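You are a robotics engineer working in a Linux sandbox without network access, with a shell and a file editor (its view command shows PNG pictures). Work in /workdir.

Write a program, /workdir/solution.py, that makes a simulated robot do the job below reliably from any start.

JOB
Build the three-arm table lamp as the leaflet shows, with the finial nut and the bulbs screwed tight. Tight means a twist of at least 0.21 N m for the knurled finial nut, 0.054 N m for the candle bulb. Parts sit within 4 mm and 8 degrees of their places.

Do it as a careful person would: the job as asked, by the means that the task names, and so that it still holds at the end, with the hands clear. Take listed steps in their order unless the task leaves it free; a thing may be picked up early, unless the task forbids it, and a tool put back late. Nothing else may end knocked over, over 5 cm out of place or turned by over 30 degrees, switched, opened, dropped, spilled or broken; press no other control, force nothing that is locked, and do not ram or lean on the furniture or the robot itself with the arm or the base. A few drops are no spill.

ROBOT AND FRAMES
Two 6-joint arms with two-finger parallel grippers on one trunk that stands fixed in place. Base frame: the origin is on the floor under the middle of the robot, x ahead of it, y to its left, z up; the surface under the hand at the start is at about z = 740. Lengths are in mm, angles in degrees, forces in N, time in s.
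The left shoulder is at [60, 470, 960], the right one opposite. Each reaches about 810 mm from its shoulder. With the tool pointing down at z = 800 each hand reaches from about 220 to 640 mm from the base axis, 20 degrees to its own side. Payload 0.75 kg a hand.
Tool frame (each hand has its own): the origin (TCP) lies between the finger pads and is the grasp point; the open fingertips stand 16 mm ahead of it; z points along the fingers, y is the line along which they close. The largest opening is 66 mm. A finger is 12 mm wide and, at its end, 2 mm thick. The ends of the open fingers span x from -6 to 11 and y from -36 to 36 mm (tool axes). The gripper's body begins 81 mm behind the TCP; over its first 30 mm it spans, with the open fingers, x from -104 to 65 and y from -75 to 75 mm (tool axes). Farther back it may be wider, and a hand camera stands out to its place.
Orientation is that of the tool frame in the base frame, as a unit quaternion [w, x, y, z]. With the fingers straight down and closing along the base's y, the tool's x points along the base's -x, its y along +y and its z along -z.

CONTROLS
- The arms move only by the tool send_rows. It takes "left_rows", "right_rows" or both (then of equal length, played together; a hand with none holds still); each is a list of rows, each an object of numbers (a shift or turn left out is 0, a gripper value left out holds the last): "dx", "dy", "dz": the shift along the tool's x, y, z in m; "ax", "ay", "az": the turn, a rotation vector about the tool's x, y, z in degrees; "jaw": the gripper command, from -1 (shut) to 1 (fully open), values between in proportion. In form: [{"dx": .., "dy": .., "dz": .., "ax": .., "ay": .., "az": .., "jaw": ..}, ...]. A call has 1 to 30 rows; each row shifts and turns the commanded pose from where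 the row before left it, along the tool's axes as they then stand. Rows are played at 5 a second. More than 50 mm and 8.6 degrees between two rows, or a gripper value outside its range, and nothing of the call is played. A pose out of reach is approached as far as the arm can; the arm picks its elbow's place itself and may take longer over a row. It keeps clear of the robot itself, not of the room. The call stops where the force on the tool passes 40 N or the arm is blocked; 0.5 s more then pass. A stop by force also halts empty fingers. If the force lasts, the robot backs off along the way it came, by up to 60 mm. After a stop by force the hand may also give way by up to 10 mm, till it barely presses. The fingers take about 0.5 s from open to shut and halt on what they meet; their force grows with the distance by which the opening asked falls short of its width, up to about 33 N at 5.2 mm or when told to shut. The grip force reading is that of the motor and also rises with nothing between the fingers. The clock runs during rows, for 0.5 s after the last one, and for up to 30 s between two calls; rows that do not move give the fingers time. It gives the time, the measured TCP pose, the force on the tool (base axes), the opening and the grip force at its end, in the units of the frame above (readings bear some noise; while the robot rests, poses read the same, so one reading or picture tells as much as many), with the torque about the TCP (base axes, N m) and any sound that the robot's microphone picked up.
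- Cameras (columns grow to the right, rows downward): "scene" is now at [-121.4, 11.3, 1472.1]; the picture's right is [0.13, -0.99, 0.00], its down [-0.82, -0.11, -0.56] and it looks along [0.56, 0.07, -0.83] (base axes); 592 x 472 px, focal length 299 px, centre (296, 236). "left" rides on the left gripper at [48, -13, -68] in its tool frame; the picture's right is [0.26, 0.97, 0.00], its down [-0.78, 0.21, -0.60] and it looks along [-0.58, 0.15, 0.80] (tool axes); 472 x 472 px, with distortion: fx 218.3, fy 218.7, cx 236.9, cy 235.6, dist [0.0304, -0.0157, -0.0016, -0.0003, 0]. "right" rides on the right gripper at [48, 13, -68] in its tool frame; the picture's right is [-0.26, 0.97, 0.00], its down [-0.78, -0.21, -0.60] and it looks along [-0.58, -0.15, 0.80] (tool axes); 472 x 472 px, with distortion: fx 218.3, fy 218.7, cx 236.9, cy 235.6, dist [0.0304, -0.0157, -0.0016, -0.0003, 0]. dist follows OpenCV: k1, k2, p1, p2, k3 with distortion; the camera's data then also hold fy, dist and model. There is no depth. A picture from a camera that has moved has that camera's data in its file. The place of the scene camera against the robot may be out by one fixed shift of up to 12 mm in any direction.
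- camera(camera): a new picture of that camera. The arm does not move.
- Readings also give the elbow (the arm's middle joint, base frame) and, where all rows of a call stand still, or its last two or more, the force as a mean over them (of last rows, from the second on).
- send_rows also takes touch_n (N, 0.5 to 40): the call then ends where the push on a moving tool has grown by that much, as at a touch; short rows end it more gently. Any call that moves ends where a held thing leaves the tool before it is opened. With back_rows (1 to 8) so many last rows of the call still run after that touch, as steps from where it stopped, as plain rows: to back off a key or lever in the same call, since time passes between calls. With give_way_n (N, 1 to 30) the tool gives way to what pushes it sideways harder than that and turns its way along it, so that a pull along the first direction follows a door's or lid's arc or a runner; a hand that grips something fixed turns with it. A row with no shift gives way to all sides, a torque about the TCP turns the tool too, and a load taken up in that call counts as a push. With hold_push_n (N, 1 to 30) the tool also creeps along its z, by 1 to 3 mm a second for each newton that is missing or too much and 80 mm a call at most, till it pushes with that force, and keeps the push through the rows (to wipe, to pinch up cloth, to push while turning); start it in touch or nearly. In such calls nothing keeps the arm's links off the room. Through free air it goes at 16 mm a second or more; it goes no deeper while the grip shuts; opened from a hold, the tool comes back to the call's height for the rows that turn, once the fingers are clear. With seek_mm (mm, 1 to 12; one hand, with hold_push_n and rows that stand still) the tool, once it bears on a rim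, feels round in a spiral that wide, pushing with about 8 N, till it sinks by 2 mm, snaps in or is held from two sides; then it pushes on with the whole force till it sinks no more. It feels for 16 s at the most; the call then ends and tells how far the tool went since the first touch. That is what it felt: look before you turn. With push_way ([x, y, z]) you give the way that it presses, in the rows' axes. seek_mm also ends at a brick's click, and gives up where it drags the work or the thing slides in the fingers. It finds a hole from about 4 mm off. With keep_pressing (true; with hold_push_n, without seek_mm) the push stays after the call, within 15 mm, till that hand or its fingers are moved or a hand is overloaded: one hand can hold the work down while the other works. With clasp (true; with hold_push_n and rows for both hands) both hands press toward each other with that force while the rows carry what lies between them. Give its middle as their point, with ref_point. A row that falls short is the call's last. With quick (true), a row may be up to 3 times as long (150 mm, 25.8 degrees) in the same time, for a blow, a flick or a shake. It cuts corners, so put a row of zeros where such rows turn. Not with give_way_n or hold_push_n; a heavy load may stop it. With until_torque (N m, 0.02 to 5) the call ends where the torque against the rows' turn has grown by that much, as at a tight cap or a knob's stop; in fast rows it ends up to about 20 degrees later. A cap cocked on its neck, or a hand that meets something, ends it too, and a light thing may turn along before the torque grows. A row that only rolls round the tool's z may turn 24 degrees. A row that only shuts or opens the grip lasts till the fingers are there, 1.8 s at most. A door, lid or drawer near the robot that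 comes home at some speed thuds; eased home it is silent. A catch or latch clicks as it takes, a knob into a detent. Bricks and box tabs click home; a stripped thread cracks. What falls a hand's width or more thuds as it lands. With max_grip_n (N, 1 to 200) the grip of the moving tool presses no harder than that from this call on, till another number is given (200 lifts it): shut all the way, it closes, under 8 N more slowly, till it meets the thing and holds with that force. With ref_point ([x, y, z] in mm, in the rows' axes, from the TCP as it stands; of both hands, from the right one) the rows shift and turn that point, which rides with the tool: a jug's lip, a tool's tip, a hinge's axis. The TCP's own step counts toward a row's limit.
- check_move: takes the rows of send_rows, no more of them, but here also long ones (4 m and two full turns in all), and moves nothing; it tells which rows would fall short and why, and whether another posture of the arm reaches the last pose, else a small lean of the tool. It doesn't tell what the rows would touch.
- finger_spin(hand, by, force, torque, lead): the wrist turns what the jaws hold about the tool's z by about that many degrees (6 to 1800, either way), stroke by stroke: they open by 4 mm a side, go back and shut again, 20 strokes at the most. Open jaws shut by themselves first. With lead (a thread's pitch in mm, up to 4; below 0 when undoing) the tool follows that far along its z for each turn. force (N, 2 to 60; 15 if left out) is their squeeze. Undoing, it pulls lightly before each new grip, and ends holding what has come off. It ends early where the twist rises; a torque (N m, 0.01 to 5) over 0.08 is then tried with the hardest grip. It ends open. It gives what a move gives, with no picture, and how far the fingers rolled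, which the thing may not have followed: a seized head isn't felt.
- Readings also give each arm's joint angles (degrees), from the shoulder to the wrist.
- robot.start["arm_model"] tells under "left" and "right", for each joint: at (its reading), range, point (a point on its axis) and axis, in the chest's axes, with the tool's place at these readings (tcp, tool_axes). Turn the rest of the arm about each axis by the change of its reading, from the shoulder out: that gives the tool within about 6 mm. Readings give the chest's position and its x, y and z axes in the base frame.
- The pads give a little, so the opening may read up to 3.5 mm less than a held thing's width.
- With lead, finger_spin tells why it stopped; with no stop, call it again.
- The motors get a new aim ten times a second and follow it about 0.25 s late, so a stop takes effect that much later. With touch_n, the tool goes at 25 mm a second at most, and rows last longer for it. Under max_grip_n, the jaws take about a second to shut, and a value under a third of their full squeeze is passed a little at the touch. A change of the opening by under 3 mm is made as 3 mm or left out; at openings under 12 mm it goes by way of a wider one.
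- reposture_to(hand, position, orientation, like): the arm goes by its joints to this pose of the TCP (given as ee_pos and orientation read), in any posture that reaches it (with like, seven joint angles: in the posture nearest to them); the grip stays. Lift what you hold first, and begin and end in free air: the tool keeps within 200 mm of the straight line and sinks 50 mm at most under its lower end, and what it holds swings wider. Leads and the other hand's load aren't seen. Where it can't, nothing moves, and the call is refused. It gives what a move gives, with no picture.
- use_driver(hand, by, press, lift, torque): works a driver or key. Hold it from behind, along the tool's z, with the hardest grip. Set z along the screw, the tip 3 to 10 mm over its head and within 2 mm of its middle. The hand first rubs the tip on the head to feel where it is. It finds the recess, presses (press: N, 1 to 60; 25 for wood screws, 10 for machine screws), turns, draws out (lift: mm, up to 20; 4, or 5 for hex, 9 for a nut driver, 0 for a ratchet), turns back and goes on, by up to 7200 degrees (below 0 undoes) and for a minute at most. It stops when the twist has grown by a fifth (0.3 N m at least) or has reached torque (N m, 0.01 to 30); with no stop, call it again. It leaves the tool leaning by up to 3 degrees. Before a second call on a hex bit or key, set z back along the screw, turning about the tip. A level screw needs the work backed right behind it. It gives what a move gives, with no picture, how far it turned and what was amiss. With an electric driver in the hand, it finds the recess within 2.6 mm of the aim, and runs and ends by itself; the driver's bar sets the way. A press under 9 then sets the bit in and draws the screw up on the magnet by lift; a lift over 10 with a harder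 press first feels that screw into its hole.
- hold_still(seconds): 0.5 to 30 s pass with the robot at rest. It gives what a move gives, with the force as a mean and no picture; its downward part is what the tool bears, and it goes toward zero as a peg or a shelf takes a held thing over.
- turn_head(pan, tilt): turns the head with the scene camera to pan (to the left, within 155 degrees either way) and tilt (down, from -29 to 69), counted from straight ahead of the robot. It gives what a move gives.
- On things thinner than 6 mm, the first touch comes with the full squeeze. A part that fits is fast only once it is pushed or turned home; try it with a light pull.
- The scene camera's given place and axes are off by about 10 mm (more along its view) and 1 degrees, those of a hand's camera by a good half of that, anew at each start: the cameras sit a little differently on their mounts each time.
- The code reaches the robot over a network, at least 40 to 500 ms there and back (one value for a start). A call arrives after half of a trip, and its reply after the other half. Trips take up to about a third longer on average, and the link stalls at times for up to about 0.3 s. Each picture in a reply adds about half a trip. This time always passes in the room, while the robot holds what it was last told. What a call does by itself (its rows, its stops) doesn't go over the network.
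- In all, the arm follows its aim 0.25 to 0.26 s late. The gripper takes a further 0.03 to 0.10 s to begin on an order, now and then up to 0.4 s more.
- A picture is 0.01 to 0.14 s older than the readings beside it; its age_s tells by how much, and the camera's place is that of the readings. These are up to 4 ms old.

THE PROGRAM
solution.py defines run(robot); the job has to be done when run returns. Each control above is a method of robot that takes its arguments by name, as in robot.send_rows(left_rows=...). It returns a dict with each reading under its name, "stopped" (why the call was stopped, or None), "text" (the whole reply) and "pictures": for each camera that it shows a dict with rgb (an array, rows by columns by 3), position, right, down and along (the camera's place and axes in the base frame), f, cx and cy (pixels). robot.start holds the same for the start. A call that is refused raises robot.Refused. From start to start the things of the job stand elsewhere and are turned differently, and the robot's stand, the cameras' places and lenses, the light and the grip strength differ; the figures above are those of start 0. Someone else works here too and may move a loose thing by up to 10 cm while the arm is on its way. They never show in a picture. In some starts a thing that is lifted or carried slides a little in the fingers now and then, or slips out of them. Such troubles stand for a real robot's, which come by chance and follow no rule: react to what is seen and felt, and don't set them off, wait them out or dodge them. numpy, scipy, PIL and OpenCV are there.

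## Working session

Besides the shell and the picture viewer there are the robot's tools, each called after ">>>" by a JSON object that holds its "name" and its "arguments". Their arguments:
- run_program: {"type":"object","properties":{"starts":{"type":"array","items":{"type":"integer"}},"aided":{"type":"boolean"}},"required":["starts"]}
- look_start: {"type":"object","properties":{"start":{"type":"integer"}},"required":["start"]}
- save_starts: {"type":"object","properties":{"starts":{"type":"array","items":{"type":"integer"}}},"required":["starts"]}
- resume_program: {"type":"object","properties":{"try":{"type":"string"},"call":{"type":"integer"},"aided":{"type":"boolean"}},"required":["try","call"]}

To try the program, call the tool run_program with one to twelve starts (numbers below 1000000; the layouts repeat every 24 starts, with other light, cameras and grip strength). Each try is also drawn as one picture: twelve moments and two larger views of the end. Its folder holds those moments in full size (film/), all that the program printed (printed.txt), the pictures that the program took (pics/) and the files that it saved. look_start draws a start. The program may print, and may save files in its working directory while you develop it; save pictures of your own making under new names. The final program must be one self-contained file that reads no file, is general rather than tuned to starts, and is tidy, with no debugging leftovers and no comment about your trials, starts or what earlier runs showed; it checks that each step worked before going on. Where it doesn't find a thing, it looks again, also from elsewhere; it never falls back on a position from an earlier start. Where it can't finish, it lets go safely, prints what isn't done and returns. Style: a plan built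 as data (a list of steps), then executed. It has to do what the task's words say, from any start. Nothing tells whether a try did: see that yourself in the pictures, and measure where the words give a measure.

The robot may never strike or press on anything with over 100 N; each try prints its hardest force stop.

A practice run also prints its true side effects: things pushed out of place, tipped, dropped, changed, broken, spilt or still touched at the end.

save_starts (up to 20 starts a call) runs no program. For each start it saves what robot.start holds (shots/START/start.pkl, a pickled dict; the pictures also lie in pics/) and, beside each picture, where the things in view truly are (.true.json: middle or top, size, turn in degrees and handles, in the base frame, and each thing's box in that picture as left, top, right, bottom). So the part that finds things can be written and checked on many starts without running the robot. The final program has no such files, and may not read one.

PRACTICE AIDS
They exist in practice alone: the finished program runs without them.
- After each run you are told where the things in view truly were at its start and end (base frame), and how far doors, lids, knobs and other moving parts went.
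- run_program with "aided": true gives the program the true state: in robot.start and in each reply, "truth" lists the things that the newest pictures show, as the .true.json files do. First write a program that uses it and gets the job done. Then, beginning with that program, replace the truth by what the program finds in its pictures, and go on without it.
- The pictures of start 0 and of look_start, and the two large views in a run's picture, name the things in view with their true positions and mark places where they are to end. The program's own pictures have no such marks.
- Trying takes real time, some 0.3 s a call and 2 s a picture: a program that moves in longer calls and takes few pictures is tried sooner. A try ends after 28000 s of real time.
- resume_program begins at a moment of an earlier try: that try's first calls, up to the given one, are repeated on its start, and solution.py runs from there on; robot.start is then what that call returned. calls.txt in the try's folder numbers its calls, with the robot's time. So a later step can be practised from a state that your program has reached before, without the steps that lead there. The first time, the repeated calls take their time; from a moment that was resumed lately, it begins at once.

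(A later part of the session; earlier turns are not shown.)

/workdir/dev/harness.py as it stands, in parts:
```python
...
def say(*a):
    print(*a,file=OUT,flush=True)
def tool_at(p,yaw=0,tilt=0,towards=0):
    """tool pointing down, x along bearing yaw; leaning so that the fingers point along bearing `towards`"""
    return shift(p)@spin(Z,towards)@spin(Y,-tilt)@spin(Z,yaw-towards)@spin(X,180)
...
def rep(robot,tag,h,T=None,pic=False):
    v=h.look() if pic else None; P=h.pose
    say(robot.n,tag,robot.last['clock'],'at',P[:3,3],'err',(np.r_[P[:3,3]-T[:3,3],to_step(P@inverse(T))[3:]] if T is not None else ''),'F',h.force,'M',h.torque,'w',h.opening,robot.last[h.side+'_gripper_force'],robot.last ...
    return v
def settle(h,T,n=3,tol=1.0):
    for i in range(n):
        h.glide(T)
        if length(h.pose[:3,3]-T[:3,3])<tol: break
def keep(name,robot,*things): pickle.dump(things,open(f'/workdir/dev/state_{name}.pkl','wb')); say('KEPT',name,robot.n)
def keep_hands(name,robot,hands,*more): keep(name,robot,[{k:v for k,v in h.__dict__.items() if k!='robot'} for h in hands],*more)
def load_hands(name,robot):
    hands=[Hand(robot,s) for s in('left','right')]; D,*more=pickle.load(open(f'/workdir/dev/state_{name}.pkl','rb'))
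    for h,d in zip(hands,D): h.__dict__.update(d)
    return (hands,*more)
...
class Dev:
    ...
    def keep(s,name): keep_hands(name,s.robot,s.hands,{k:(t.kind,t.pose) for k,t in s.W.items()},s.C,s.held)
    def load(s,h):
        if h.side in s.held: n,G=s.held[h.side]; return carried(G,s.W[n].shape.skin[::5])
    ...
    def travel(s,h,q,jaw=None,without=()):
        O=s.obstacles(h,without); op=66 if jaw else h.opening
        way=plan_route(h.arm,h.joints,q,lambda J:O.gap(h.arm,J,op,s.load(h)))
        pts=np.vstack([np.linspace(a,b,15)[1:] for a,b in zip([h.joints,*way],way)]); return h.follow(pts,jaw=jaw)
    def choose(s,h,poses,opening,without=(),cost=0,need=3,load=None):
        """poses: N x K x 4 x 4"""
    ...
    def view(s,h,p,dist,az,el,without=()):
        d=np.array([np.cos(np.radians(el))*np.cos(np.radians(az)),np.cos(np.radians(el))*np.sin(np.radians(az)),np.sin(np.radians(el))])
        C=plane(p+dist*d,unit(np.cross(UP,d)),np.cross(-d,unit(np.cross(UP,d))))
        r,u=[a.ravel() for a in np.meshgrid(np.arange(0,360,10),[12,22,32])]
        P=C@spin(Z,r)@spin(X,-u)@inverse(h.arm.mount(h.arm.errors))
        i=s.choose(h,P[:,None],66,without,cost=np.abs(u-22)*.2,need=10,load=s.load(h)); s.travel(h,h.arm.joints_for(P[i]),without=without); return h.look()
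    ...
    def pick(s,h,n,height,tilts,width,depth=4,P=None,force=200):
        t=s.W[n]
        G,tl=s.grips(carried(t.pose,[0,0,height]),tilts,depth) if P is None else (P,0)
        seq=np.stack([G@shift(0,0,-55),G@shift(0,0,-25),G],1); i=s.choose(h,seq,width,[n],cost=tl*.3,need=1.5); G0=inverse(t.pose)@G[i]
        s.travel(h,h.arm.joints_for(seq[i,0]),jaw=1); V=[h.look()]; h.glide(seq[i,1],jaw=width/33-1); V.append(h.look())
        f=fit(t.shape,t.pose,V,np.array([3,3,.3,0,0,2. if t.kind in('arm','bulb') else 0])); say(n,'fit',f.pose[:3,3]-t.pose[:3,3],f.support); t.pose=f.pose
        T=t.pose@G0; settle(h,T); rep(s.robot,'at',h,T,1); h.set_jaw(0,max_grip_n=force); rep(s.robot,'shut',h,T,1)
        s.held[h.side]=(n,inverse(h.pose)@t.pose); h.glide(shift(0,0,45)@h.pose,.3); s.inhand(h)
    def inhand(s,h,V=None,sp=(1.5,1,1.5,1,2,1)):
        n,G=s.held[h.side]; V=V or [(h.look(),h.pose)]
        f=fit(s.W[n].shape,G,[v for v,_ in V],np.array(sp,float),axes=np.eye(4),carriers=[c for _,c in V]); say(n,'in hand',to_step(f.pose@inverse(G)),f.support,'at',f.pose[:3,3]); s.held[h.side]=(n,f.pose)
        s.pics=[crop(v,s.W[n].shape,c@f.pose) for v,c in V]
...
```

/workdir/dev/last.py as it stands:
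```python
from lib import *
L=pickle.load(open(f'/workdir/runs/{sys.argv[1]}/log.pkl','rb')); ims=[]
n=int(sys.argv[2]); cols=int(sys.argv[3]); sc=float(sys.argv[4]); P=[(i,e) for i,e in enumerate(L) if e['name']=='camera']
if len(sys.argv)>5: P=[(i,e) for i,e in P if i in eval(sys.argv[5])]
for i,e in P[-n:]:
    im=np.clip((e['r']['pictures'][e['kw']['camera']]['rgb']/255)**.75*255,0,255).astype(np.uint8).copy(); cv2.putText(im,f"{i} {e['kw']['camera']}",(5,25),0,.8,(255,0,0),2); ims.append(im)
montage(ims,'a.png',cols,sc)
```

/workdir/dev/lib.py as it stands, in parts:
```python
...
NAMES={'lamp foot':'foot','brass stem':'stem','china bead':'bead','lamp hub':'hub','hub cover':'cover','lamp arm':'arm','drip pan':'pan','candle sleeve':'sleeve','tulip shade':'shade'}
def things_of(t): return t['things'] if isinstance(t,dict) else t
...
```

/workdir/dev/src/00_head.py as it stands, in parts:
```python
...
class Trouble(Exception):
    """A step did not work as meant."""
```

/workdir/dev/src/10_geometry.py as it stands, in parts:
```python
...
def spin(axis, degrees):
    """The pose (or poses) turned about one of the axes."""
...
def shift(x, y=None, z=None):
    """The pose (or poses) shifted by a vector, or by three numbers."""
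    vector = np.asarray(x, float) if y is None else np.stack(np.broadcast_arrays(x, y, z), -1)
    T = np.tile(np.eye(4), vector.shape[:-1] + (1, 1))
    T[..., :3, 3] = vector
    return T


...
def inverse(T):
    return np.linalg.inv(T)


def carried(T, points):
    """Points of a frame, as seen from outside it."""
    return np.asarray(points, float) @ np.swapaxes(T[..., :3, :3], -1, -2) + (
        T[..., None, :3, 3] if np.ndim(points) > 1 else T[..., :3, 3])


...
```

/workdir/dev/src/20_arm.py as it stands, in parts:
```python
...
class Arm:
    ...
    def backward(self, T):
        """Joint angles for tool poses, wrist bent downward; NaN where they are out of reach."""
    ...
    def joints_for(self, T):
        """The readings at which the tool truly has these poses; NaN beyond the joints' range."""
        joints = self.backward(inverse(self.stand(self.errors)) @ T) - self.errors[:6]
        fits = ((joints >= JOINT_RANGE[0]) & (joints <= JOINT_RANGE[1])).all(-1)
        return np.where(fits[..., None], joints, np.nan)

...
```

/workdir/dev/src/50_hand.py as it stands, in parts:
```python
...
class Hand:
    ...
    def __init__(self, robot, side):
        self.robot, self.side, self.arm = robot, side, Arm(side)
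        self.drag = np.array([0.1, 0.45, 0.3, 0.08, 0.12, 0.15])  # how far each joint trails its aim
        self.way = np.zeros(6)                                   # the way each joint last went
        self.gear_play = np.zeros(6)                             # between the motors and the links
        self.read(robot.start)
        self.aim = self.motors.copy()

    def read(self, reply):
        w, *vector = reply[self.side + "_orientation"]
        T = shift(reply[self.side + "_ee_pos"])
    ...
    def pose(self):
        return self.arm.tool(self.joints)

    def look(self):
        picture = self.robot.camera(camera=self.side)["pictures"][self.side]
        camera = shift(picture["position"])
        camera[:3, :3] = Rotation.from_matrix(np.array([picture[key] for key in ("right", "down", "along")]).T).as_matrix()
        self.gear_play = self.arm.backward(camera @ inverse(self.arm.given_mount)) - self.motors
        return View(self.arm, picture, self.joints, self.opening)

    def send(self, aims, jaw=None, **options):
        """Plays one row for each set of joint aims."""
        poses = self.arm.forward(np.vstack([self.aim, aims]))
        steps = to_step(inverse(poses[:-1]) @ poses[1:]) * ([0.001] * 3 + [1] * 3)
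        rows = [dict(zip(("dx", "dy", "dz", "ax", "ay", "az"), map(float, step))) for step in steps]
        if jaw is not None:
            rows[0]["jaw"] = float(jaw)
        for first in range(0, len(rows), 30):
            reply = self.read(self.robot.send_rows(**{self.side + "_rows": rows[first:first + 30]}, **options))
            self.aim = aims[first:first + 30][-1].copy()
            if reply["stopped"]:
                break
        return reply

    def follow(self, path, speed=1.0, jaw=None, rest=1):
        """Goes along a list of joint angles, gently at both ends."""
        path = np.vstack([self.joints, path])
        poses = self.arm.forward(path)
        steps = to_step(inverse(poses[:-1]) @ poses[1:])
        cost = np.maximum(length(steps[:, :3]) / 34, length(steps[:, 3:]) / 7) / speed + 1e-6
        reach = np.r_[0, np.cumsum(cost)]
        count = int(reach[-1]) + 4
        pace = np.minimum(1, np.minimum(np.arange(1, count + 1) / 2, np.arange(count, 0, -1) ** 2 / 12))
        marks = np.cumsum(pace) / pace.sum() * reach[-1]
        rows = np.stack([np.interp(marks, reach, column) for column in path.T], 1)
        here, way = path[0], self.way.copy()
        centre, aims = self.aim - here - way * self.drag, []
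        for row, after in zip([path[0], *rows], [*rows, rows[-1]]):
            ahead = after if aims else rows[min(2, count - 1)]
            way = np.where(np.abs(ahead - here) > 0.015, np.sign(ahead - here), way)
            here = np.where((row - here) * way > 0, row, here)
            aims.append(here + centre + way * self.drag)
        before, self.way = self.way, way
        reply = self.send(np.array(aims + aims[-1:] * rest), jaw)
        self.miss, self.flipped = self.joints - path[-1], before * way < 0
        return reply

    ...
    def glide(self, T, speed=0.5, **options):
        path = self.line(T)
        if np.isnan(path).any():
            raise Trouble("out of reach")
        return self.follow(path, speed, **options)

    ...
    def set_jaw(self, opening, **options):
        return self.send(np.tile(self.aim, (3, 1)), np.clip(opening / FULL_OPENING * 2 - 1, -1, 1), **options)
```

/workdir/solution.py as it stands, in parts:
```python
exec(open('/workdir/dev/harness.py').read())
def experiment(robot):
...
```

View /workdir/start0/pics/000_scene.png

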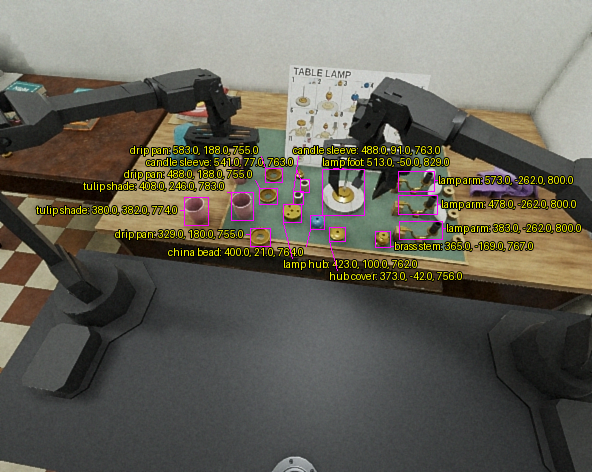

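```bash
cd /workdir/dev; python - <<'E'
import pickle
L=pickle.load(open('/workdir/runs/016_start0/log.pkl','rb'))
print(L[-2]['r']['text']); print(L[-2]['r'].keys())
import glob
seen=set()
for f in glob.glob('/workdir/runs/01*/log.pkl')+glob.glob('/workdir/runs/009*/log.pkl'):
    for e in pickle.load(open(f,'rb')):
        r=e['r']
        if r.get('stopped') or e['name'] not in('camera','send_rows','start'):
            k=(e['name'],str(r.get('stopped'))[:25])
            if k not in seen: seen.add(k); print(f,k,{a:b for a,b in e['kw'].items() if 'rows' not in a}); print(r['text'][:700]); print()
E
python - <<'E'
import re
s=open('/workdir/dev/harness.py').read()
s=s.replace("""keep(name,robot,[{k:v for k,v in h.__dict__.items() if k!='robot'} for h in hands],*more)""","""keep(name,robot,[({k:v for k,v in h.__dict__.items() if k not in('robot','arm')},h.arm.__dict__) for h in hands],*more)""")
s=s.replace("for h,d in zip(hands,D): h.__dict__.update(d)","for h,(d,a) in zip(hands,D): h.__dict__.update(d); h.arm.__dict__.update(a)")
open('/workdir/dev/harness.py','w').write(s)
E
```

```text
clock: 92.7
left_ee_pos: [300.1, 299.5, 1000.0]
left_orientation: [0.02, 0.019, 0.999, 0.02]
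left_wrist_force: [1.7, -0.9, 1.4]
left_torque: [-0.01, 0.07, 0.02]
left_gripper_width: 66.0
left_gripper_force: 0.1
left_joint angles: [37.6, -11.2, 0.0, 114.0, -3.3, 76.8, 36.2]
left_elbow: [60.2, 470.1, 1266.1]
right_ee_pos: [368.7, -178.4, 815.1]
right_orientation: [-0.114, -0.541, 0.833, -0.03]
right_wrist_force: [0.9, 0.9, -5.1]
right_torque: [0.08, -0.13, 0.01]
right_gripper_width: 40.0
right_gripper_force: 33.3
right_joint angles: [43.8, 34.7, 0.0, 88.4, -1.0, 70.5, -21.8]
right_elbow: [218.0, -318.1, 1173.0]
right joints allow a turn about the tool's z of: [190.0, -150.0]
chest position: [-0.1, -0.1, 959.9]
chest axes: [[1.0, 0.0, 0.0], [0.0, 1.0, 0.0], [0.0, 0.0, 1.0]]
head pan, tilt: [7.5, 55.9]
dict_keys(['stopped', 'text', 'clock', 'left_ee_pos', 'left_orientation', 'left_wrist_force', 'left_torque', 'left_gripper_width', 'left_gripper_force', 'left_joint angles', 'left_elbow', 'right_ee_pos', 'right_orientation', 'right_wrist_force', 'right_torque', 'right_gripper_width', 'right_gripper_force', 'right_joint angles', 'right_elbow', "right joints allow a turn about the tool's z of", 'chest position', 'chest axes', 'head pan, tilt', 'truth', 'pictures'])
/workdir/runs/010_start3/log.pkl ('hold_still', 'None') {'seconds': 1.5}
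clock: 64.3
left_ee_pos: [393.9, 520.6, 927.1]
left_orientation: [-0.005, 0.023, 0.999, 0.025]
left_wrist_force: [0.9, -0.7, -2.6]
left_mean force: [0.32, 0.04, -2.14]
left_torque: [-0.03, 0.13, 0.04]
left_gripper_width: 65.9
left_gripper_force: 0.1
left_joint angles: [-6.9, 1.7, 0.0, 114.3, -3.2, 64.2, -8.2]
left_elbow: [128.1, 478.0, 1258.0]
right_ee_pos: [278.0, -79.4, 1084.7]
right_orientation: [-0.004, -0.002, 1.0, -0.007]
right_wrist_force: [-0.6, 0.6, -0.8]
right_mean force: [0.02, -0.11, 0.06]
right_torque: [-0.03, -0.02, -0.04]
right_gripper_width: 65.9
right_gripper_force: 0.1
right_joint angles: [60.8, 19.7, 0.0, 58.4, 0.1, 102.8, 60.6]
right_elbow: [136.9, -333.1, 1222.0]
chest p

/workdir/runs/012_start0/log.pkl ('send_rows', 'stopped in row 7 (left ha') {}
clock: 42.5
left_ee_pos: [500.3, -52.3, 854.8]
left_orientation: [0.359, 0.409, 0.826, -0.142]
left_wrist_force: [-2.2, 1.1, 4.3]
left_torque: [0.2, 0.16, -0.05]
left_gripper_width: 7.7
left_gripper_force: 33.2
left_joint angles: [50.4, 48.9, 0.0, 64.3, -4.6, 21.5, 1.2]
left_elbow: [228.9, 266.0, 1113.0]
right_ee_pos: [294.5, -351.4, 999.5]
right_orientation: [-0.044, 0.024, 0.998, 0.025]
right_wrist_force: [0.6, -0.2, 0.6]
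right_torque: [0.01, -0.01, -0.03]
right_gripper_width: 66.0
right_gripper_force: 0.1
right_joint angles: [23.3, -14.6, 0.0, 117.6, 4.7, 80.6, 25.0]
right_elbow: [43.0, -476.8, 1265.0]
left joints allow a turn about the tool's z of: [170.0, -170.0]
chest position: [-0.3, 

/workdir/runs/012_start0/log.pkl ('send_rows', 'stopped in row 9 (left ha') {}
clock: 45.4
left_ee_pos: [496.9, -48.4, 854.7]
left_orientation: [0.343, 0.412, 0.833, -0.138]
left_wrist_force: [1.9, -1.9, 0.8]
left_torque: [0.09, 0.2, -0.02]
left_gripper_width: 7.7
left_gripper_force: 33.2
left_joint angles: [50.3, 48.4, 0.0, 64.2, -3.4, 24.2, 0.1]
left_elbow: [228.9, 267.1, 1114.8]
right_ee_pos: [294.5, -351.4, 999.5]
right_orientation: [-0.044, 0.024, 0.998, 0.025]
right_wrist_force: [0.6, -0.1, -0.4]
right_torque: [-0.05, -0.01, 0.0]
right_gripper_width: 66.0
right_gripper_force: 0.0
right_joint angles: [23.3, -14.6, 0.0, 117.6, 4.8, 80.6, 25.0]
right_elbow: [43.0, -476.8, 1265.0]
left joints allow a turn about the tool's z of: [170.0, -170.0]
chest position: [-0.1, 
```

>>> {"name": "resume_program", "arguments": {"try": "014_start0", "call": 26, "aided": true}}

```text
start 0: the program ran to its end; ended at 149 s after 36 calls; force stops 0; side effects: lamp vase is still touched; picture: runs/017_start0/film.png
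truly, at the start (base frame, mm): lamp foot middle [513.0, -50.0, 829.0], turned -90.0 degrees; brass stem middle [365.0, -169.0, 767.0], turned 66.0 degrees; china bead middle [400.0, 21.0, 764.0], turned -114.0 degrees; lamp hub middle [423.0, 100.0, 762.0], turned -90.0 degrees; hub cover middle [373.0, -42.0, 756.0], turned -90.0 degrees; lamp arm middle [383.0, -262.0, 800.0], turned -90.0 degrees; drip pan middle [329.0, 180.0, 755.0], turned 77.0 degrees; candle sleeve middle [541.0, 77.0, 763.0], turned 12.0 degrees; tulip shade middle [408.0, 246.0, 783.0], turned 79.0 degrees; lamp arm middle [478.0, -262.0, 800.0], turned -90.0 degrees; drip pan middle [488.0, 188.0, 755.0], turned -90.0 degrees; candle sleeve middle [488.0, 91.0, 763.0], turned 56.0 degrees; tulip shade middle [380.0, 382.0, 774.0], turned -44.0 degrees; lamp arm middle [573.0, -262.0, 800.0], turned -90.0 degrees; drip pan middle [583.0, 188.0, 755.0], turned -90.0 degrees; candle sleeve middle [543.0, -159.0, 763.0], turned -45.0 degrees
truly, at the end (base frame, mm): lamp foot middle [434.0, -109.0, 829.0], turned -83.0 degrees; brass stem middle [434.0, -109.0, 929.0], turned 156.0 degrees; china bead middle [400.0, 21.0, 764.0], turned -114.0 degrees; lamp hub middle [423.0, 100.0, 762.0], turned -90.0 degrees; lamp arm middle [383.0, -262.0, 800.0], turned -90.0 degrees; drip pan middle [329.0, 180.0, 755.0], turned 77.0 degrees; candle sleeve middle [541.0, 77.0, 763.0], turned 12.0 degrees; tulip shade middle [408.0, 246.0, 783.0], turned 79.0 degrees; lamp arm middle [478.0, -262.0, 800.0], turned -90.0 degrees; drip pan middle [488.0, 188.0, 755.0], turned -90.0 degrees; candle sleeve middle [488.0, 91.0, 763.0], turned 56.0 degrees; lamp arm middle [573.0, -262.0, 800.0],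 turned -90.0 degrees; drip pan middle [583.0, 188.0, 755.0], turned -90.0 degrees; candle sleeve middle [543.0, -159.0, 763.0], turned -45.0 degrees; tulip shade middle [551.0, 294.0, 783.0], turned 59.0 degrees; knurled finial nut middle [593.0, 100.0, 765.0], turned -90.0 degrees
```

```bash
cd /workdir; cat runs/017_start0/out.txt | tail -22; tail -3 runs/017_start0/calls.txt; cd dev; python last.py 017_start0 2 2 1.2
```

```text
chose (np.float64(4.391842812601344), np.int64(60), np.float64(12.0)) [ 25.65  14.72 121.17 113.82  39.19 -81.37]
chose (np.float64(3.3876011334811795), np.int64(36), np.float64(12.0)) [28.28 18.86 99.24 42.4  48.57 91.55]
foot [ 434.32 -108.99  748.89] 0.4251452589672566
chose (np.float64(10.920702688418192), np.int64(51), np.float64(6.336553573608398)) [ 43.82  38.54  89.4   -1.04  64.99 -21.47]
stem fit [-0.1  -0.36  0.09] 0.3394363649132499
13 at 86.2 at [ 366.9  -165.04  775.1 ] err [ 0.51  0.24 -0.34  0.11 -0.04 -0.04] F [-0.5  1.2  2. ] M [-0.13  0.06  0.03] w 60.1 0.1 None {}
15 shut 88.8 at [ 367.07 -165.06  774.76] err [ 0.68  0.22 -0.69  0.2  -0.06 -0.12] F [1.6 1.4 5.7] M [-0.2   0.07  0.09] w 40.0 33.1 None {}
stem in hand [-0.05 -0.53  0.27 -0.24  1.39 -0.08] 0.30975517018308213 at [ 0.93  0.13 26.36]
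KEPT b 17
chose (np.float64(2.4745428666618254), np.int64(61), np.float64(12.0)) [  37.51   30.59   80.68   77.82   78.79 -106.85]
chose (np.float64(3.819168745353453), np.int64(49), np.float64(12.0)) [ 37.88  10.75 118.13 103.64  56.69 -95.94]
chose (np.float64(3.382171098980066), np.int64(53), np.float64(12.0)) [  32.32   40.14   87.56   94.6    97.28 -133.9 ]
chose (np.float64(6.351819827329152), np.int64(53), np.float64(12.0)) [ 65.77  -1.21 106.38 -23.79  26.06  22.65]
stem in hand [ 0.33 -0.46 -0.58  1.8  -3.12  0.26] 0.19785878975367396 at [-0.18 -1.16 25.78]
chose (np.float64(11.736297363819709), np.int64(16), np.float64(4.914325714111328)) [  45.93   39.28   75.06   -8.7    66.19 -110.52]
chose (np.float64(6.008107365464149), np.int64(62), np.float64(12.0)) [  75.91   37.65   93.19 -117.92   49.98   38.23]
34 hover 146.2 at [ 429.14 -107.63  936.74] err [-0.28  0.42 -0.47 -0.01  0.08  0.42] F [-1.7 -1.7 -0.9] M [ 0.1   0.02 -0.01] w 39.6 31.9 None {}
stem in hand [ 0.19 -0.    1.09  0.18  1.21  0.04] 0.3510533695155091 at [ 0.56 -1.25 26.86]
KEPT c 36
60 146.7 s camera
61 147.6 s camera
62 148.4 s camera
```

View /workdir/dev/b.png

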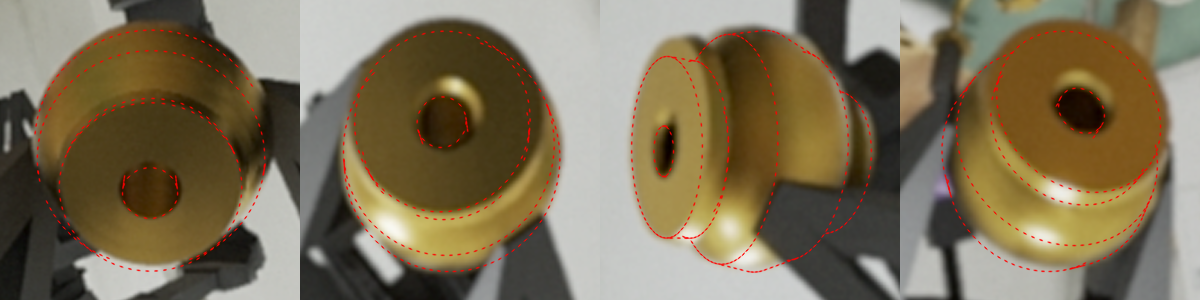

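View /workdir/dev/a.png

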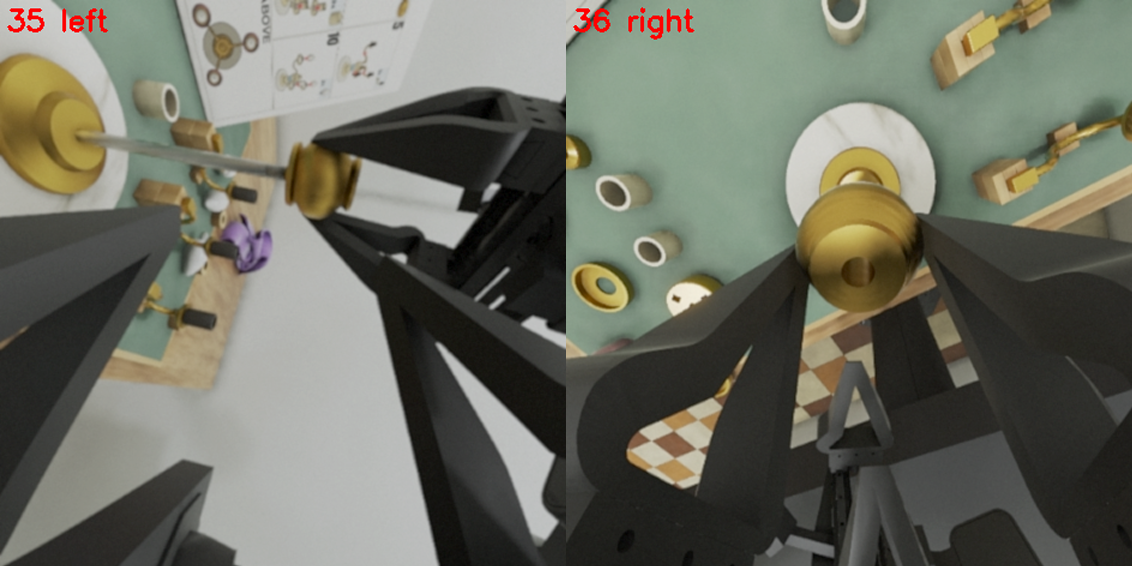

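```bash
cd /workdir; cat > solution.py <<'E'
exec(open('/workdir/dev/harness.py').read())
def experiment(robot):
    D=Dev(robot,'c'); L,R=D.hands; seq=pickle.load(open('/workdir/dev/seq.pkl','rb')); H=seq[1]
    for off in [(0,0),(2,0),(0,2),(-2,0),(0,-2),(3.5,0),(0,3.5),(-3.5,0),(0,-3.5),(5,0),(0,5)]:
        T=shift(*off,3)@H; settle(R,T,3,.7); rep(robot,f'hover {off}',R,T)
        T2=shift(0,0,-22)@T; R.glide(T2,.12); rep(robot,'   down',R,T2); L.look()
        R.glide(shift(0,0,8)@H,.2)
    R.look(); D.inhand(R)
E
```

```text
(no output)
```

>>> {"name": "resume_program", "arguments": {"try": "017_start0", "call": 62, "aided": true}}

```text
start 0: the program ran to its end; ended at 300 s after 68 calls; force stops 0; side effects: lamp vase is still touched; picture: runs/018_start0/film.png
truly, at the start (base frame, mm): lamp foot middle [513.0, -50.0, 829.0], turned -90.0 degrees; brass stem middle [365.0, -169.0, 767.0], turned 66.0 degrees; china bead middle [400.0, 21.0, 764.0], turned -114.0 degrees; lamp hub middle [423.0, 100.0, 762.0], turned -90.0 degrees; hub cover middle [373.0, -42.0, 756.0], turned -90.0 degrees; lamp arm middle [383.0, -262.0, 800.0], turned -90.0 degrees; drip pan middle [329.0, 180.0, 755.0], turned 77.0 degrees; candle sleeve middle [541.0, 77.0, 763.0], turned 12.0 degrees; tulip shade middle [408.0, 246.0, 783.0], turned 79.0 degrees; lamp arm middle [478.0, -262.0, 800.0], turned -90.0 degrees; drip pan middle [488.0, 188.0, 755.0], turned -90.0 degrees; candle sleeve middle [488.0, 91.0, 763.0], turned 56.0 degrees; tulip shade middle [380.0, 382.0, 774.0], turned -44.0 degrees; lamp arm middle [573.0, -262.0, 800.0], turned -90.0 degrees; drip pan middle [583.0, 188.0, 755.0], turned -90.0 degrees; candle sleeve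 middle [543.0, -159.0, 763.0], turned -45.0 degrees
truly, at the end (base frame, mm): lamp foot middle [434.0, -109.0, 829.0], turned -83.0 degrees; brass stem middle [434.0, -111.0, 929.0], turned 151.0 degrees; china bead middle [400.0, 21.0, 764.0], turned -114.0 degrees; lamp hub middle [423.0, 100.0, 762.0], turned -90.0 degrees; lamp arm middle [383.0, -262.0, 800.0], turned -90.0 degrees; drip pan middle [329.0, 180.0, 755.0], turned 77.0 degrees; candle sleeve middle [541.0, 77.0, 763.0], turned 12.0 degrees; tulip shade middle [408.0, 246.0, 783.0], turned 79.0 degrees; lamp arm middle [478.0, -262.0, 800.0], turned -90.0 degrees; drip pan middle [488.0, 188.0, 755.0], turned -90.0 degrees; candle sleeve middle [488.0, 91.0, 763.0], turned 56.0 degrees; lamp arm middle [573.0, -262.0, 800.0], turned -90.0 degrees; drip pan middle [583.0, 188.0, 755.0], turned -90.0 degrees; candle sleeve middle [543.0, -159.0, 763.0], turned -45.0 degrees; tulip shade middle [551.0, 294.0, 783.0], turned 59.0 degrees; knurled finial nut middle [593.0, 100.0, 765.0], turned -90.0 degrees
```

```bash
cd /workdir; cut -c1-190 runs/018_start0/out.txt
```

```text
3 hover (0, 0) 155.5 at [ 428.89 -108.63  939.69] err [-0.52 -0.58 -0.52 -0.16  0.19 -0.22] F [ 0.  -1.  -2.5] M [ 0.12 -0.03  0.03] w 40.0 32.9 None {}
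4    down 158.8 at [ 429.87 -107.11  922.43] err [ 0.46  0.93  4.23  0.37 -0.4   0.09] F [ 1.  -0.9  2.5] M [-0.09  0.15 -0.03] w 40.0 33.1 None {}
9 hover (2, 0) 169.3 at [ 431.68 -107.42  946.95] err [ 0.26  0.63  6.74  0.2  -0.23 -0.13] F [-4.2 -5.  -2.9] M [ 0.11 -0.07 -0.02] w 40.0 33.3 None {}
10    down 173.0 at [ 430.69 -108.53  918.24] err [-0.72 -0.49  0.03  0.1  -0.12  0.55] F [-1.9 -0.7  0.8] M [-0.09  0.06  0.  ] w 40.0 33.0 None {}
15 hover (0, 2) 183.6 at [ 429.33 -106.4   940.53] err [-0.08 -0.35  0.32 -0.1   0.07  0.12] F [ 1.7  1.9 -3.9] M [ 0.16 -0.02  0.01] w 40.0 32.8 None {}
16    down 186.8 at [ 433.32 -108.    931.15] err [ 3.91 -1.95 12.94  0.39 -1.01 -0.07] F [ 0.  -0.6 11.7] M [-0.22  0.2  -0.02] w 39.8 32.8 None {}
21 hover (-2, 0) 197.2 at [ 428.42 -106.82  943.14] err [ 1.    1.23  2.93  0.39 -0.45  0.34] F [ 2.1  1.4 -1.2] M [-0.07  0.15  0.01] w 39.8 32.6 None {}
22    down 200.7 at [ 428.26 -108.22  934.93] err [ 0.85 -0.17 16.72  1.27 -1.68  0.  ] F [ 0.9  0.9 16.2] M [-0.17  0.    0.  ] w 39.8 33.2 None {}
27 hover (0, -2) 210.9 at [ 429.52 -110.32  938.53] err [ 0.1  -0.27 -1.68 -0.2   0.08 -0.07] F [ 7.7  7.6 -1. ] M [-0.05  0.17  0.01] w 39.8 32.7 None {}
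28    down 214.0 at [ 431.49 -109.2   926.57] err [ 2.08  0.85  8.36  0.7  -1.02  0.28] F [2.8 2.4 2. ] M [-0.12  0.05  0.02] w 39.8 32.8 None {}
33 hover (3.5, 0) 224.3 at [ 432.58 -109.62  935.2 ] err [-0.33 -1.57 -5.01 -0.37  0.11  0.15] F [ 8.3  7.5 -0.2] M [-0.04  0.12 -0.02] w 39.8 32.6 None {}
34    down 227.3 at [ 432.33 -108.06  925.31] err [-0.59 -0.02  7.11  0.46 -0.31  0.06] F [0.8 0.3 2.3] M [-0.17  0.11 -0.03] w 39.8 32.4 None {}
39 hover (0, 3.5) 237.7 at [ 428.17 -104.78  938.06] err [-1.25 -0.23 -2.15 -0.13 -0.02  0.51] F [ 0.1  0.3 -1.1] M [0.07 0.01 0.  ] w 39.8 33.3 None {}
40    down 240.8 at [ 432.39 -102.99  934.37] err [ 2.97  1.56 16.16  0.59 -1.38  0.04] F [-0.4 -0.3 13.3] M [-0.21  0.09 -0.03] w 39.8 33.0 None {}
45 hover (-3.5, 0) 250.9 at [ 424.77 -108.02  940.85] err [-1.14  0.02  0.64 -0.02  0.07 -0.17] F [ 3.3  4.3 -2.5] M [-0.1   0.04 -0.02] w 39.8 33.4 None {}
46    down 254.1 at [ 429.35 -107.33  934.71] err [ 3.43  0.72 16.5   1.19 -1.67 -0.25] F [ 0.1  0.3 13.6] M [-0.16  0.02 -0.06] w 39.8 32.8 None {}
51 hover (0, -3.5) 264.3 at [ 427.6  -113.15  939.52] err [-1.81 -1.6  -0.69 -0.21  0.2   0.06] F [ 7.1  7.4 -1. ] M [-0.12  0.13 -0.03] w 39.8 33.0 None {}
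52    down 267.6 at [ 431.52 -109.09  928.  ] err [ 2.11  2.46  9.8   0.74 -0.81  0.12] F [2.7 2.9 2.1] M [-0.06  0.02  0.  ] w 39.8 32.5 None {}
57 hover (5, 0) 277.8 at [ 433.84 -107.47  937.91] err [-0.57  0.57 -2.29  0.01  0.04 -0.2 ] F [ 4.7  5.5 -0.6] M [-0.09  0.11  0.  ] w 39.8 32.7 None {}
58    down 280.9 at [ 433.94 -108.38  925.94] err [-0.47 -0.33  7.73  0.16 -0.39  0.36] F [ 0.1  1.7 11. ] M [-0.15  0.13 -0.02] w 39.8 32.0 None {}
63 hover (0, 5) 291.2 at [ 428.8  -102.36  940.24] err [-0.61  0.69  0.03  0.13 -0.3   0.05] F [ 1.7  1.4 -0.1] M [ 0.04  0.02 -0.01] w 39.6 31.0 None {}
64    down 294.5 at [ 434.26 -103.17  936.76] err [ 4.84 -0.12 18.55  1.08 -1.91  0.12] F [ 2.7  1.5 15.7] M [-0.24  0.08 -0.04] w 39.6 31.2 None {}
stem in hand [ 0.14  0.82  0.66 -0.18  0.44  0.05] 0.20256799830916533 at [ 0.91 -0.35 27.52]
```

```bash
cd /workdir/dev; python - <<'E'
s=open('src/50_hand.py').read()
s=s.replace("""        self.aim = self.motors.copy()

    def read""","""        self.aim = self.motors.copy()
        self.sag = np.zeros(6)                                   # what the aim has to make up for besides

    def read""")
s=s.replace("""            self.aim = aims[first:first + 30][-1].copy()
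            if reply["stopped"]:
                break""","""            self.aim = (self.motors if reply["stopped"] else aims[first:first + 30][-1]).copy()
            if reply["stopped"]:
                break""")
s=s.replace("def follow(self, path, speed=1.0, jaw=None, rest=1):","def follow(self, path, speed=1.0, jaw=None, rest=1, free=True, **options):")
s=s.replace("centre, aims = self.aim - here - way * self.drag, []","aims = []")
s=s.replace("aims.append(here + centre + way * self.drag)","aims.append(here + self.sag + way * self.drag)")
s=s.replace("""        reply = self.send(np.array(aims + aims[-1:] * rest), jaw)
""","""        reply = self.send(np.array(aims + aims[-1:] * rest), jaw, **options)
        if free and not reply["stopped"]:
            self.sag = self.aim - self.joints - way * self.drag
""")
s=s.replace("""        self.gear_play = self.arm.backward(camera @ inverse(self.arm.given_mount)) - self.motors
""","""        before = self.gear_play
        self.gear_play = self.arm.backward(camera @ inverse(self.arm.given_mount)) - self.motors
        self.sag += before - self.gear_play
""")
open('src/50_hand.py','w').write(s)
s=open('harness.py').read()
s=s.replace("for h,(d,a) in zip(hands,D): h.__dict__.update(d); h.arm.__dict__.update(a)","""for h,(d,a) in zip(hands,D):
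        h.__dict__.update(d); h.arm.__dict__.update(a)
        if 'sag' not in d: h.sag=h.aim-h.joints-h.way*h.drag""")
s+='''
def park(D,h): D.travel(h,h.arm.joints_for(tool_at([300,350 if h is D.L else -350,1030],180)),jaw=None if h.side in D.held else 1)
def put(D,h,goal,hover,yaws=np.arange(0,360,10),without=(),short=0,press=6,width=None,watch=None,release=True):
    """lowers the held part from `hover` above its goal"""
    n,G=D.held[h.side]; robot=D.robot
    seq=np.array([[goal@spin(Z,y)@shift(0,0,z)@inverse(G) for z in (hover+22,hover+4,(hover+short)/2,short)] for y in yaws])
    i=D.choose(h,seq,h.opening+6,without,need=.5); goal=goal@spin(Z,yaws[i])
    D.travel(h,h.arm.joints_for(seq[i,0])); o=D.hands[h is D.L]
    if watch: D.view(o,carried(goal,[0,0,hover]),*watch)
    D.inhand(h); G=D.held[h.side][1]; at=lambda z:goal@shift(0,0,z)@inverse(G)
    for off in [(0,0),(2,0),(-1,1.7),(-1,-1.7),(3,3),(-3,3),(-3,-3),(3,-3)]:
        O=shift(*off,0); settle(h,O@at(hover+4),3,.7); rep(robot,f'hover {off}',h,O@at(hover+4))
        z=max(hover-16,short-press); h.glide(O@at(z),.12,free=False); rep(robot,'try',h,at(z))
        if watch: o.look()
        now=(inverse(goal)@h.pose@G)[2,3]
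        if now<max(hover-7,short+1.5): break
    else: raise Trouble('not on')
    if z>short-press:
        goal=shift(np.clip((h.pose@G)[:3,3]-goal[:3,3],-2,2)*[1,1,0])@goal; h.glide(at(short-press),.25,free=False); rep(robot,'down',h,at(short))
    if release: let_go(D,h,goal,width)
    return goal
def let_go(D,h,goal,width=None):
    n,G=D.held.pop(h.side); h.glide(h.pose,.2,free=False); h.set_jaw(width or min(66,h.opening+12)); rep(D.robot,'open',h,None,1); D.W[n].pose=goal
    h.glide(h.pose@shift(0,0,-25)if 0 else shift(0,0,25)@h.pose@shift(0,0,-20),.3); h.look()
    say([(t['name'],t['centre'],t['foot_top_z'],t['tilt'],t['yaw']) for t in things_of(D.robot.log[-1]['r'].get('truth',[])) if NAMES.get(t['name'])==D.W[n].kind])
'''
open('harness.py','w').write(s)
E
cd ..; cat > solution.py <<'E'
exec(open('/workdir/dev/harness.py').read())
def experiment(robot):
    D=Dev(robot,'c'); L,R=D.hands; F=D.W['foot'].pose
    park(D,L)
    put(D,R,F@shift(0,0,34),126,short=18,press=0,without=['foot']); D.keep('d')
    D.pick(R,'bead',16,[10,20],60,6); put(D,R,F@shift(0,0,70),90,without=['foot']); D.keep('e')
    D.pick(R,'hub',16,[25,30,35],66,4); put(D,R,F@shift(0,0,100),60,without=['foot']); D.keep('f')
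E
```

```text
(no output)
```

>>> {"name": "resume_program", "arguments": {"try": "017_start0", "call": 62, "aided": true}}

```text
start 0: the program ran to its end; ended at 285 s after 60 calls; force stops 0; side effects: none; picture: runs/019_start0/film.png
truly, at the start (base frame, mm): lamp foot middle [513.0, -50.0, 829.0], turned -90.0 degrees; brass stem middle [365.0, -169.0, 767.0], turned 66.0 degrees; china bead middle [400.0, 21.0, 764.0], turned -114.0 degrees; lamp hub middle [423.0, 100.0, 762.0], turned -90.0 degrees; hub cover middle [373.0, -42.0, 756.0], turned -90.0 degrees; lamp arm middle [383.0, -262.0, 800.0], turned -90.0 degrees; drip pan middle [329.0, 180.0, 755.0], turned 77.0 degrees; candle sleeve middle [541.0, 77.0, 763.0], turned 12.0 degrees; tulip shade middle [408.0, 246.0, 783.0], turned 79.0 degrees; lamp arm middle [478.0, -262.0, 800.0], turned -90.0 degrees; drip pan middle [488.0, 188.0, 755.0], turned -90.0 degrees; candle sleeve middle [488.0, 91.0, 763.0], turned 56.0 degrees; tulip shade middle [380.0, 382.0, 774.0], turned -44.0 degrees; lamp arm middle [573.0, -262.0, 800.0], turned -90.0 degrees; drip pan middle [583.0, 188.0, 755.0], turned -90.0 degrees; candle sleeve middle [543.0, -159.0, 763.0], turned -45.0 degrees
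truly, at the end (base frame, mm): lamp foot middle [434.0, -109.0, 829.0], turned -83.0 degrees; brass stem middle [434.0, -109.0, 803.0], turned 170.0 degrees; china bead middle [434.0, -109.0, 836.0], turned 171.0 degrees; lamp hub middle [434.0, -109.0, 864.0], turned -170.0 degrees; hub cover middle [373.0, -42.0, 756.0], turned -90.0 degrees; lamp arm middle [383.0, -262.0, 800.0], turned -90.0 degrees; drip pan middle [329.0, 180.0, 755.0], turned 77.0 degrees; candle sleeve middle [541.0, 77.0, 763.0], turned 12.0 degrees; tulip shade middle [408.0, 246.0, 783.0], turned 79.0 degrees; lamp arm middle [478.0, -262.0, 800.0], turned -90.0 degrees; drip pan middle [488.0, 188.0, 755.0], turned -90.0 degrees; candle sleeve middle [488.0, 91.0, 763.0], turned 56.0 degrees; tulip shade middle [380.0, 382.0, 774.0], turned -44.0 degrees; lamp arm middle [573.0, -262.0, 800.0], turned -90.0 degrees; drip pan middle [583.0, 188.0, 755.0], turned -90.0 degrees; candle sleeve middle [543.0, -159.0, 763.0], turned -45.0 degrees
```

```bash
cd /workdir; cut -c1-190 runs/019_start0/out.txt
```

```text
chose (np.float64(0.2434844239551295), np.int64(17), np.float64(12.0)) [  45.25   39.01   76.86   -7.01   63.44 -121.58]
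stem in hand [-0.79  0.1  -0.27 -0.54  0.72 -0.08] 0.34947873856614453 at [ 0.11 -0.9  26.59]
6 hover (0, 0) 166.0 at [ 429.14 -109.13  939.64] err [-0.63 -0.29  0.54  0.15  0.13 -0.06] F [-4.4 -2.8 -2.5] M [ 0.09 -0.04  0.02] w 40.0 33.4 None {}
7 try 169.3 at [ 429.96 -108.66  924.62] err [ 0.19  0.18  5.52  0.38 -0.52  0.19] F [0.8 0.9 1.6] M [-0.08  0.2  -0.02] w 40.0 33.0 None {}
8 down 173.7 at [ 430.69 -108.39  835.32] err [ 0.49  0.08  8.21  0.18 -0.55  0.02] F [-0.4  0.7 12.3] M [-0.15  0.61 -0.05] w 40.0 33.5 None {}
11 open 177.8 at [ 431.17 -108.89  835.13] err  F [3.2 3.6 2. ] M [-0.08  0.02 -0.03] w 51.9 0.0 None {}
[('brass stem', [434.0, -109.0, 803.0], [785.0, 821.0], 0, 170.0)]
KEPT d 13
chose (np.float64(14.006461599226995), np.int64(5), np.float64(5.0750633444732784)) [  54.85   58.49   50.51   -2.99   66.84 -140.51]
bead fit [ 0.57 -0.39  0.18] 0.36281880090128116
21 at 198.6 at [396.16  16.4  765.8 ] err [-0.65 -2.84 -4.77 -0.34  0.32  0.45] F [ 3.6  4.5 -2.1] M [-0.04 -0.05 -0.01] w 60.1 0.0 None {}
23 shut 201.2 at [396.07  16.43 766.3 ] err [-0.74 -2.81 -4.27 -0.31  0.31  0.45] F [4.6 5.9 0.3] M [ 0.03  0.02 -0.02] w 39.8 33.0 None {}
bead in hand [-0.16  1.94  0.07 -0.24 -0.31  0.15] 0.27323788213239913 at [ 2.49 -0.38 17.92]
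chose (np.float64(1.9874471691634759), np.int64(17), np.float64(8.637643814086914)) [ 45.58  43.89  65.76  -6.41  76.45 -73.82]
bead in hand [-0.37  0.86  0.32  0.74  1.32  0.21] 0.3986600871068537 at [ 2.54  0.26 18.17]
30 hover (0, 0) 218.6 at [ 431.92 -103.61  932.21] err [ 0.18  0.82  1.74 -0.06  0.15 -0.08] F [ 0.9  0.4 -1.9] M [0.   0.08 0.02] w 39.8 32.8 None {}
31 try 221.9 at [ 431.96 -104.91  912.55] err [ 0.22 -0.48  2.08  0.11 -0.41 -0.26] F [1.1 0.6 2. ] M [-0.1   0.15  0.  ] w 39.8 33.1 None {}
32 down 226.0 at [ 431.83 -104.76  838.72] err [-0.23  0.13  2.26  0.24 -0.59  0.13] F [-1.1 -0.1 11.2] M [-0.24  0.21 -0.08] w 39.8 32.9 None {}
35 open 230.2 at [ 430.76 -105.89  836.83] err  F [2.  3.6 0.8] M [-0.06  0.13 -0.03] w 51.9 0.0 None {}
[('china bead', [434.0, -109.0, 836.0], [821.0, 851.0], 0, 171.0)]
KEPT e 37
chose (np.float64(26.75488438129728), np.int64(151), np.float64(3.343335891665788)) [  60.27   63.94   46.97  -23.4    45.35 -131.7 ]
hub fit [ 0.47 -0.05 -0.08] 0.5497583456878208
44 at 249.2 at [419.4   98.02 766.81] err [ 0.05  0.44  0.33  0.19 -0.11 -0.06] F [0.5 1.4 0.2] M [-0.05  0.05 -0.04] w 66.0 0.0 None {}
46 shut 251.9 at [420.05  97.75 766.77] err [ 0.7   0.17  0.3   0.18 -0.36  0.07] F [ 3.7  7.3 -0.4] M [-0.09  0.16 -0.04] w 55.0 32.7 None {}
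hub in hand [ 0.55  0.04  0.05  0.48 -0.3  -0.12] 0.4406724301534071 at [-6.57 -0.29 16.92]
chose (np.float64(2.5031276416312025), np.int64(19), np.float64(12.0)) [ 54.06  47.41  59.95 -30.61  88.77 -66.85]
hub in hand [-0.12  0.45  0.07 -0.07 -0.22  0.36] 0.42413250209138575 at [-6.76  0.14 16.96]
53 hover (0, 0) 269.3 at [ 431.05 -106.52  926.24] err [-0.62 -1.14 -4.34 -0.45  0.44  0.28] F [ 6.   6.9 -1. ] M [ 0.02  0.1  -0.08] w 55.0 33.0 None {}
54 try 272.2 at [ 431.64 -105.16  914.66] err [-0.03  0.23  4.07  0.05 -0.3  -0.37] F [-2.1 -1.6  0.7] M [-0.07  0.1  -0.07] w 55.0 32.8 None {}
55 down 275.6 at [ 431.68 -105.62  869.25] err [-0.03 -0.46  2.66  0.39 -0.62 -0.07] F [0.8 2.8 7.8] M [-0.11  0.2  -0.04] w 55.0 33.2 None {}
58 open 279.7 at [ 430.1  -108.42  864.6 ] err  F [ 1.8  3.1 -1.6] M [ 0.1   0.06 -0.03] w 66.0 0.0 None {}
[('lamp hub', [434.0, -109.0, 864.0], [851.0, 877.0], 0, -170.0)]
KEPT f 60
```

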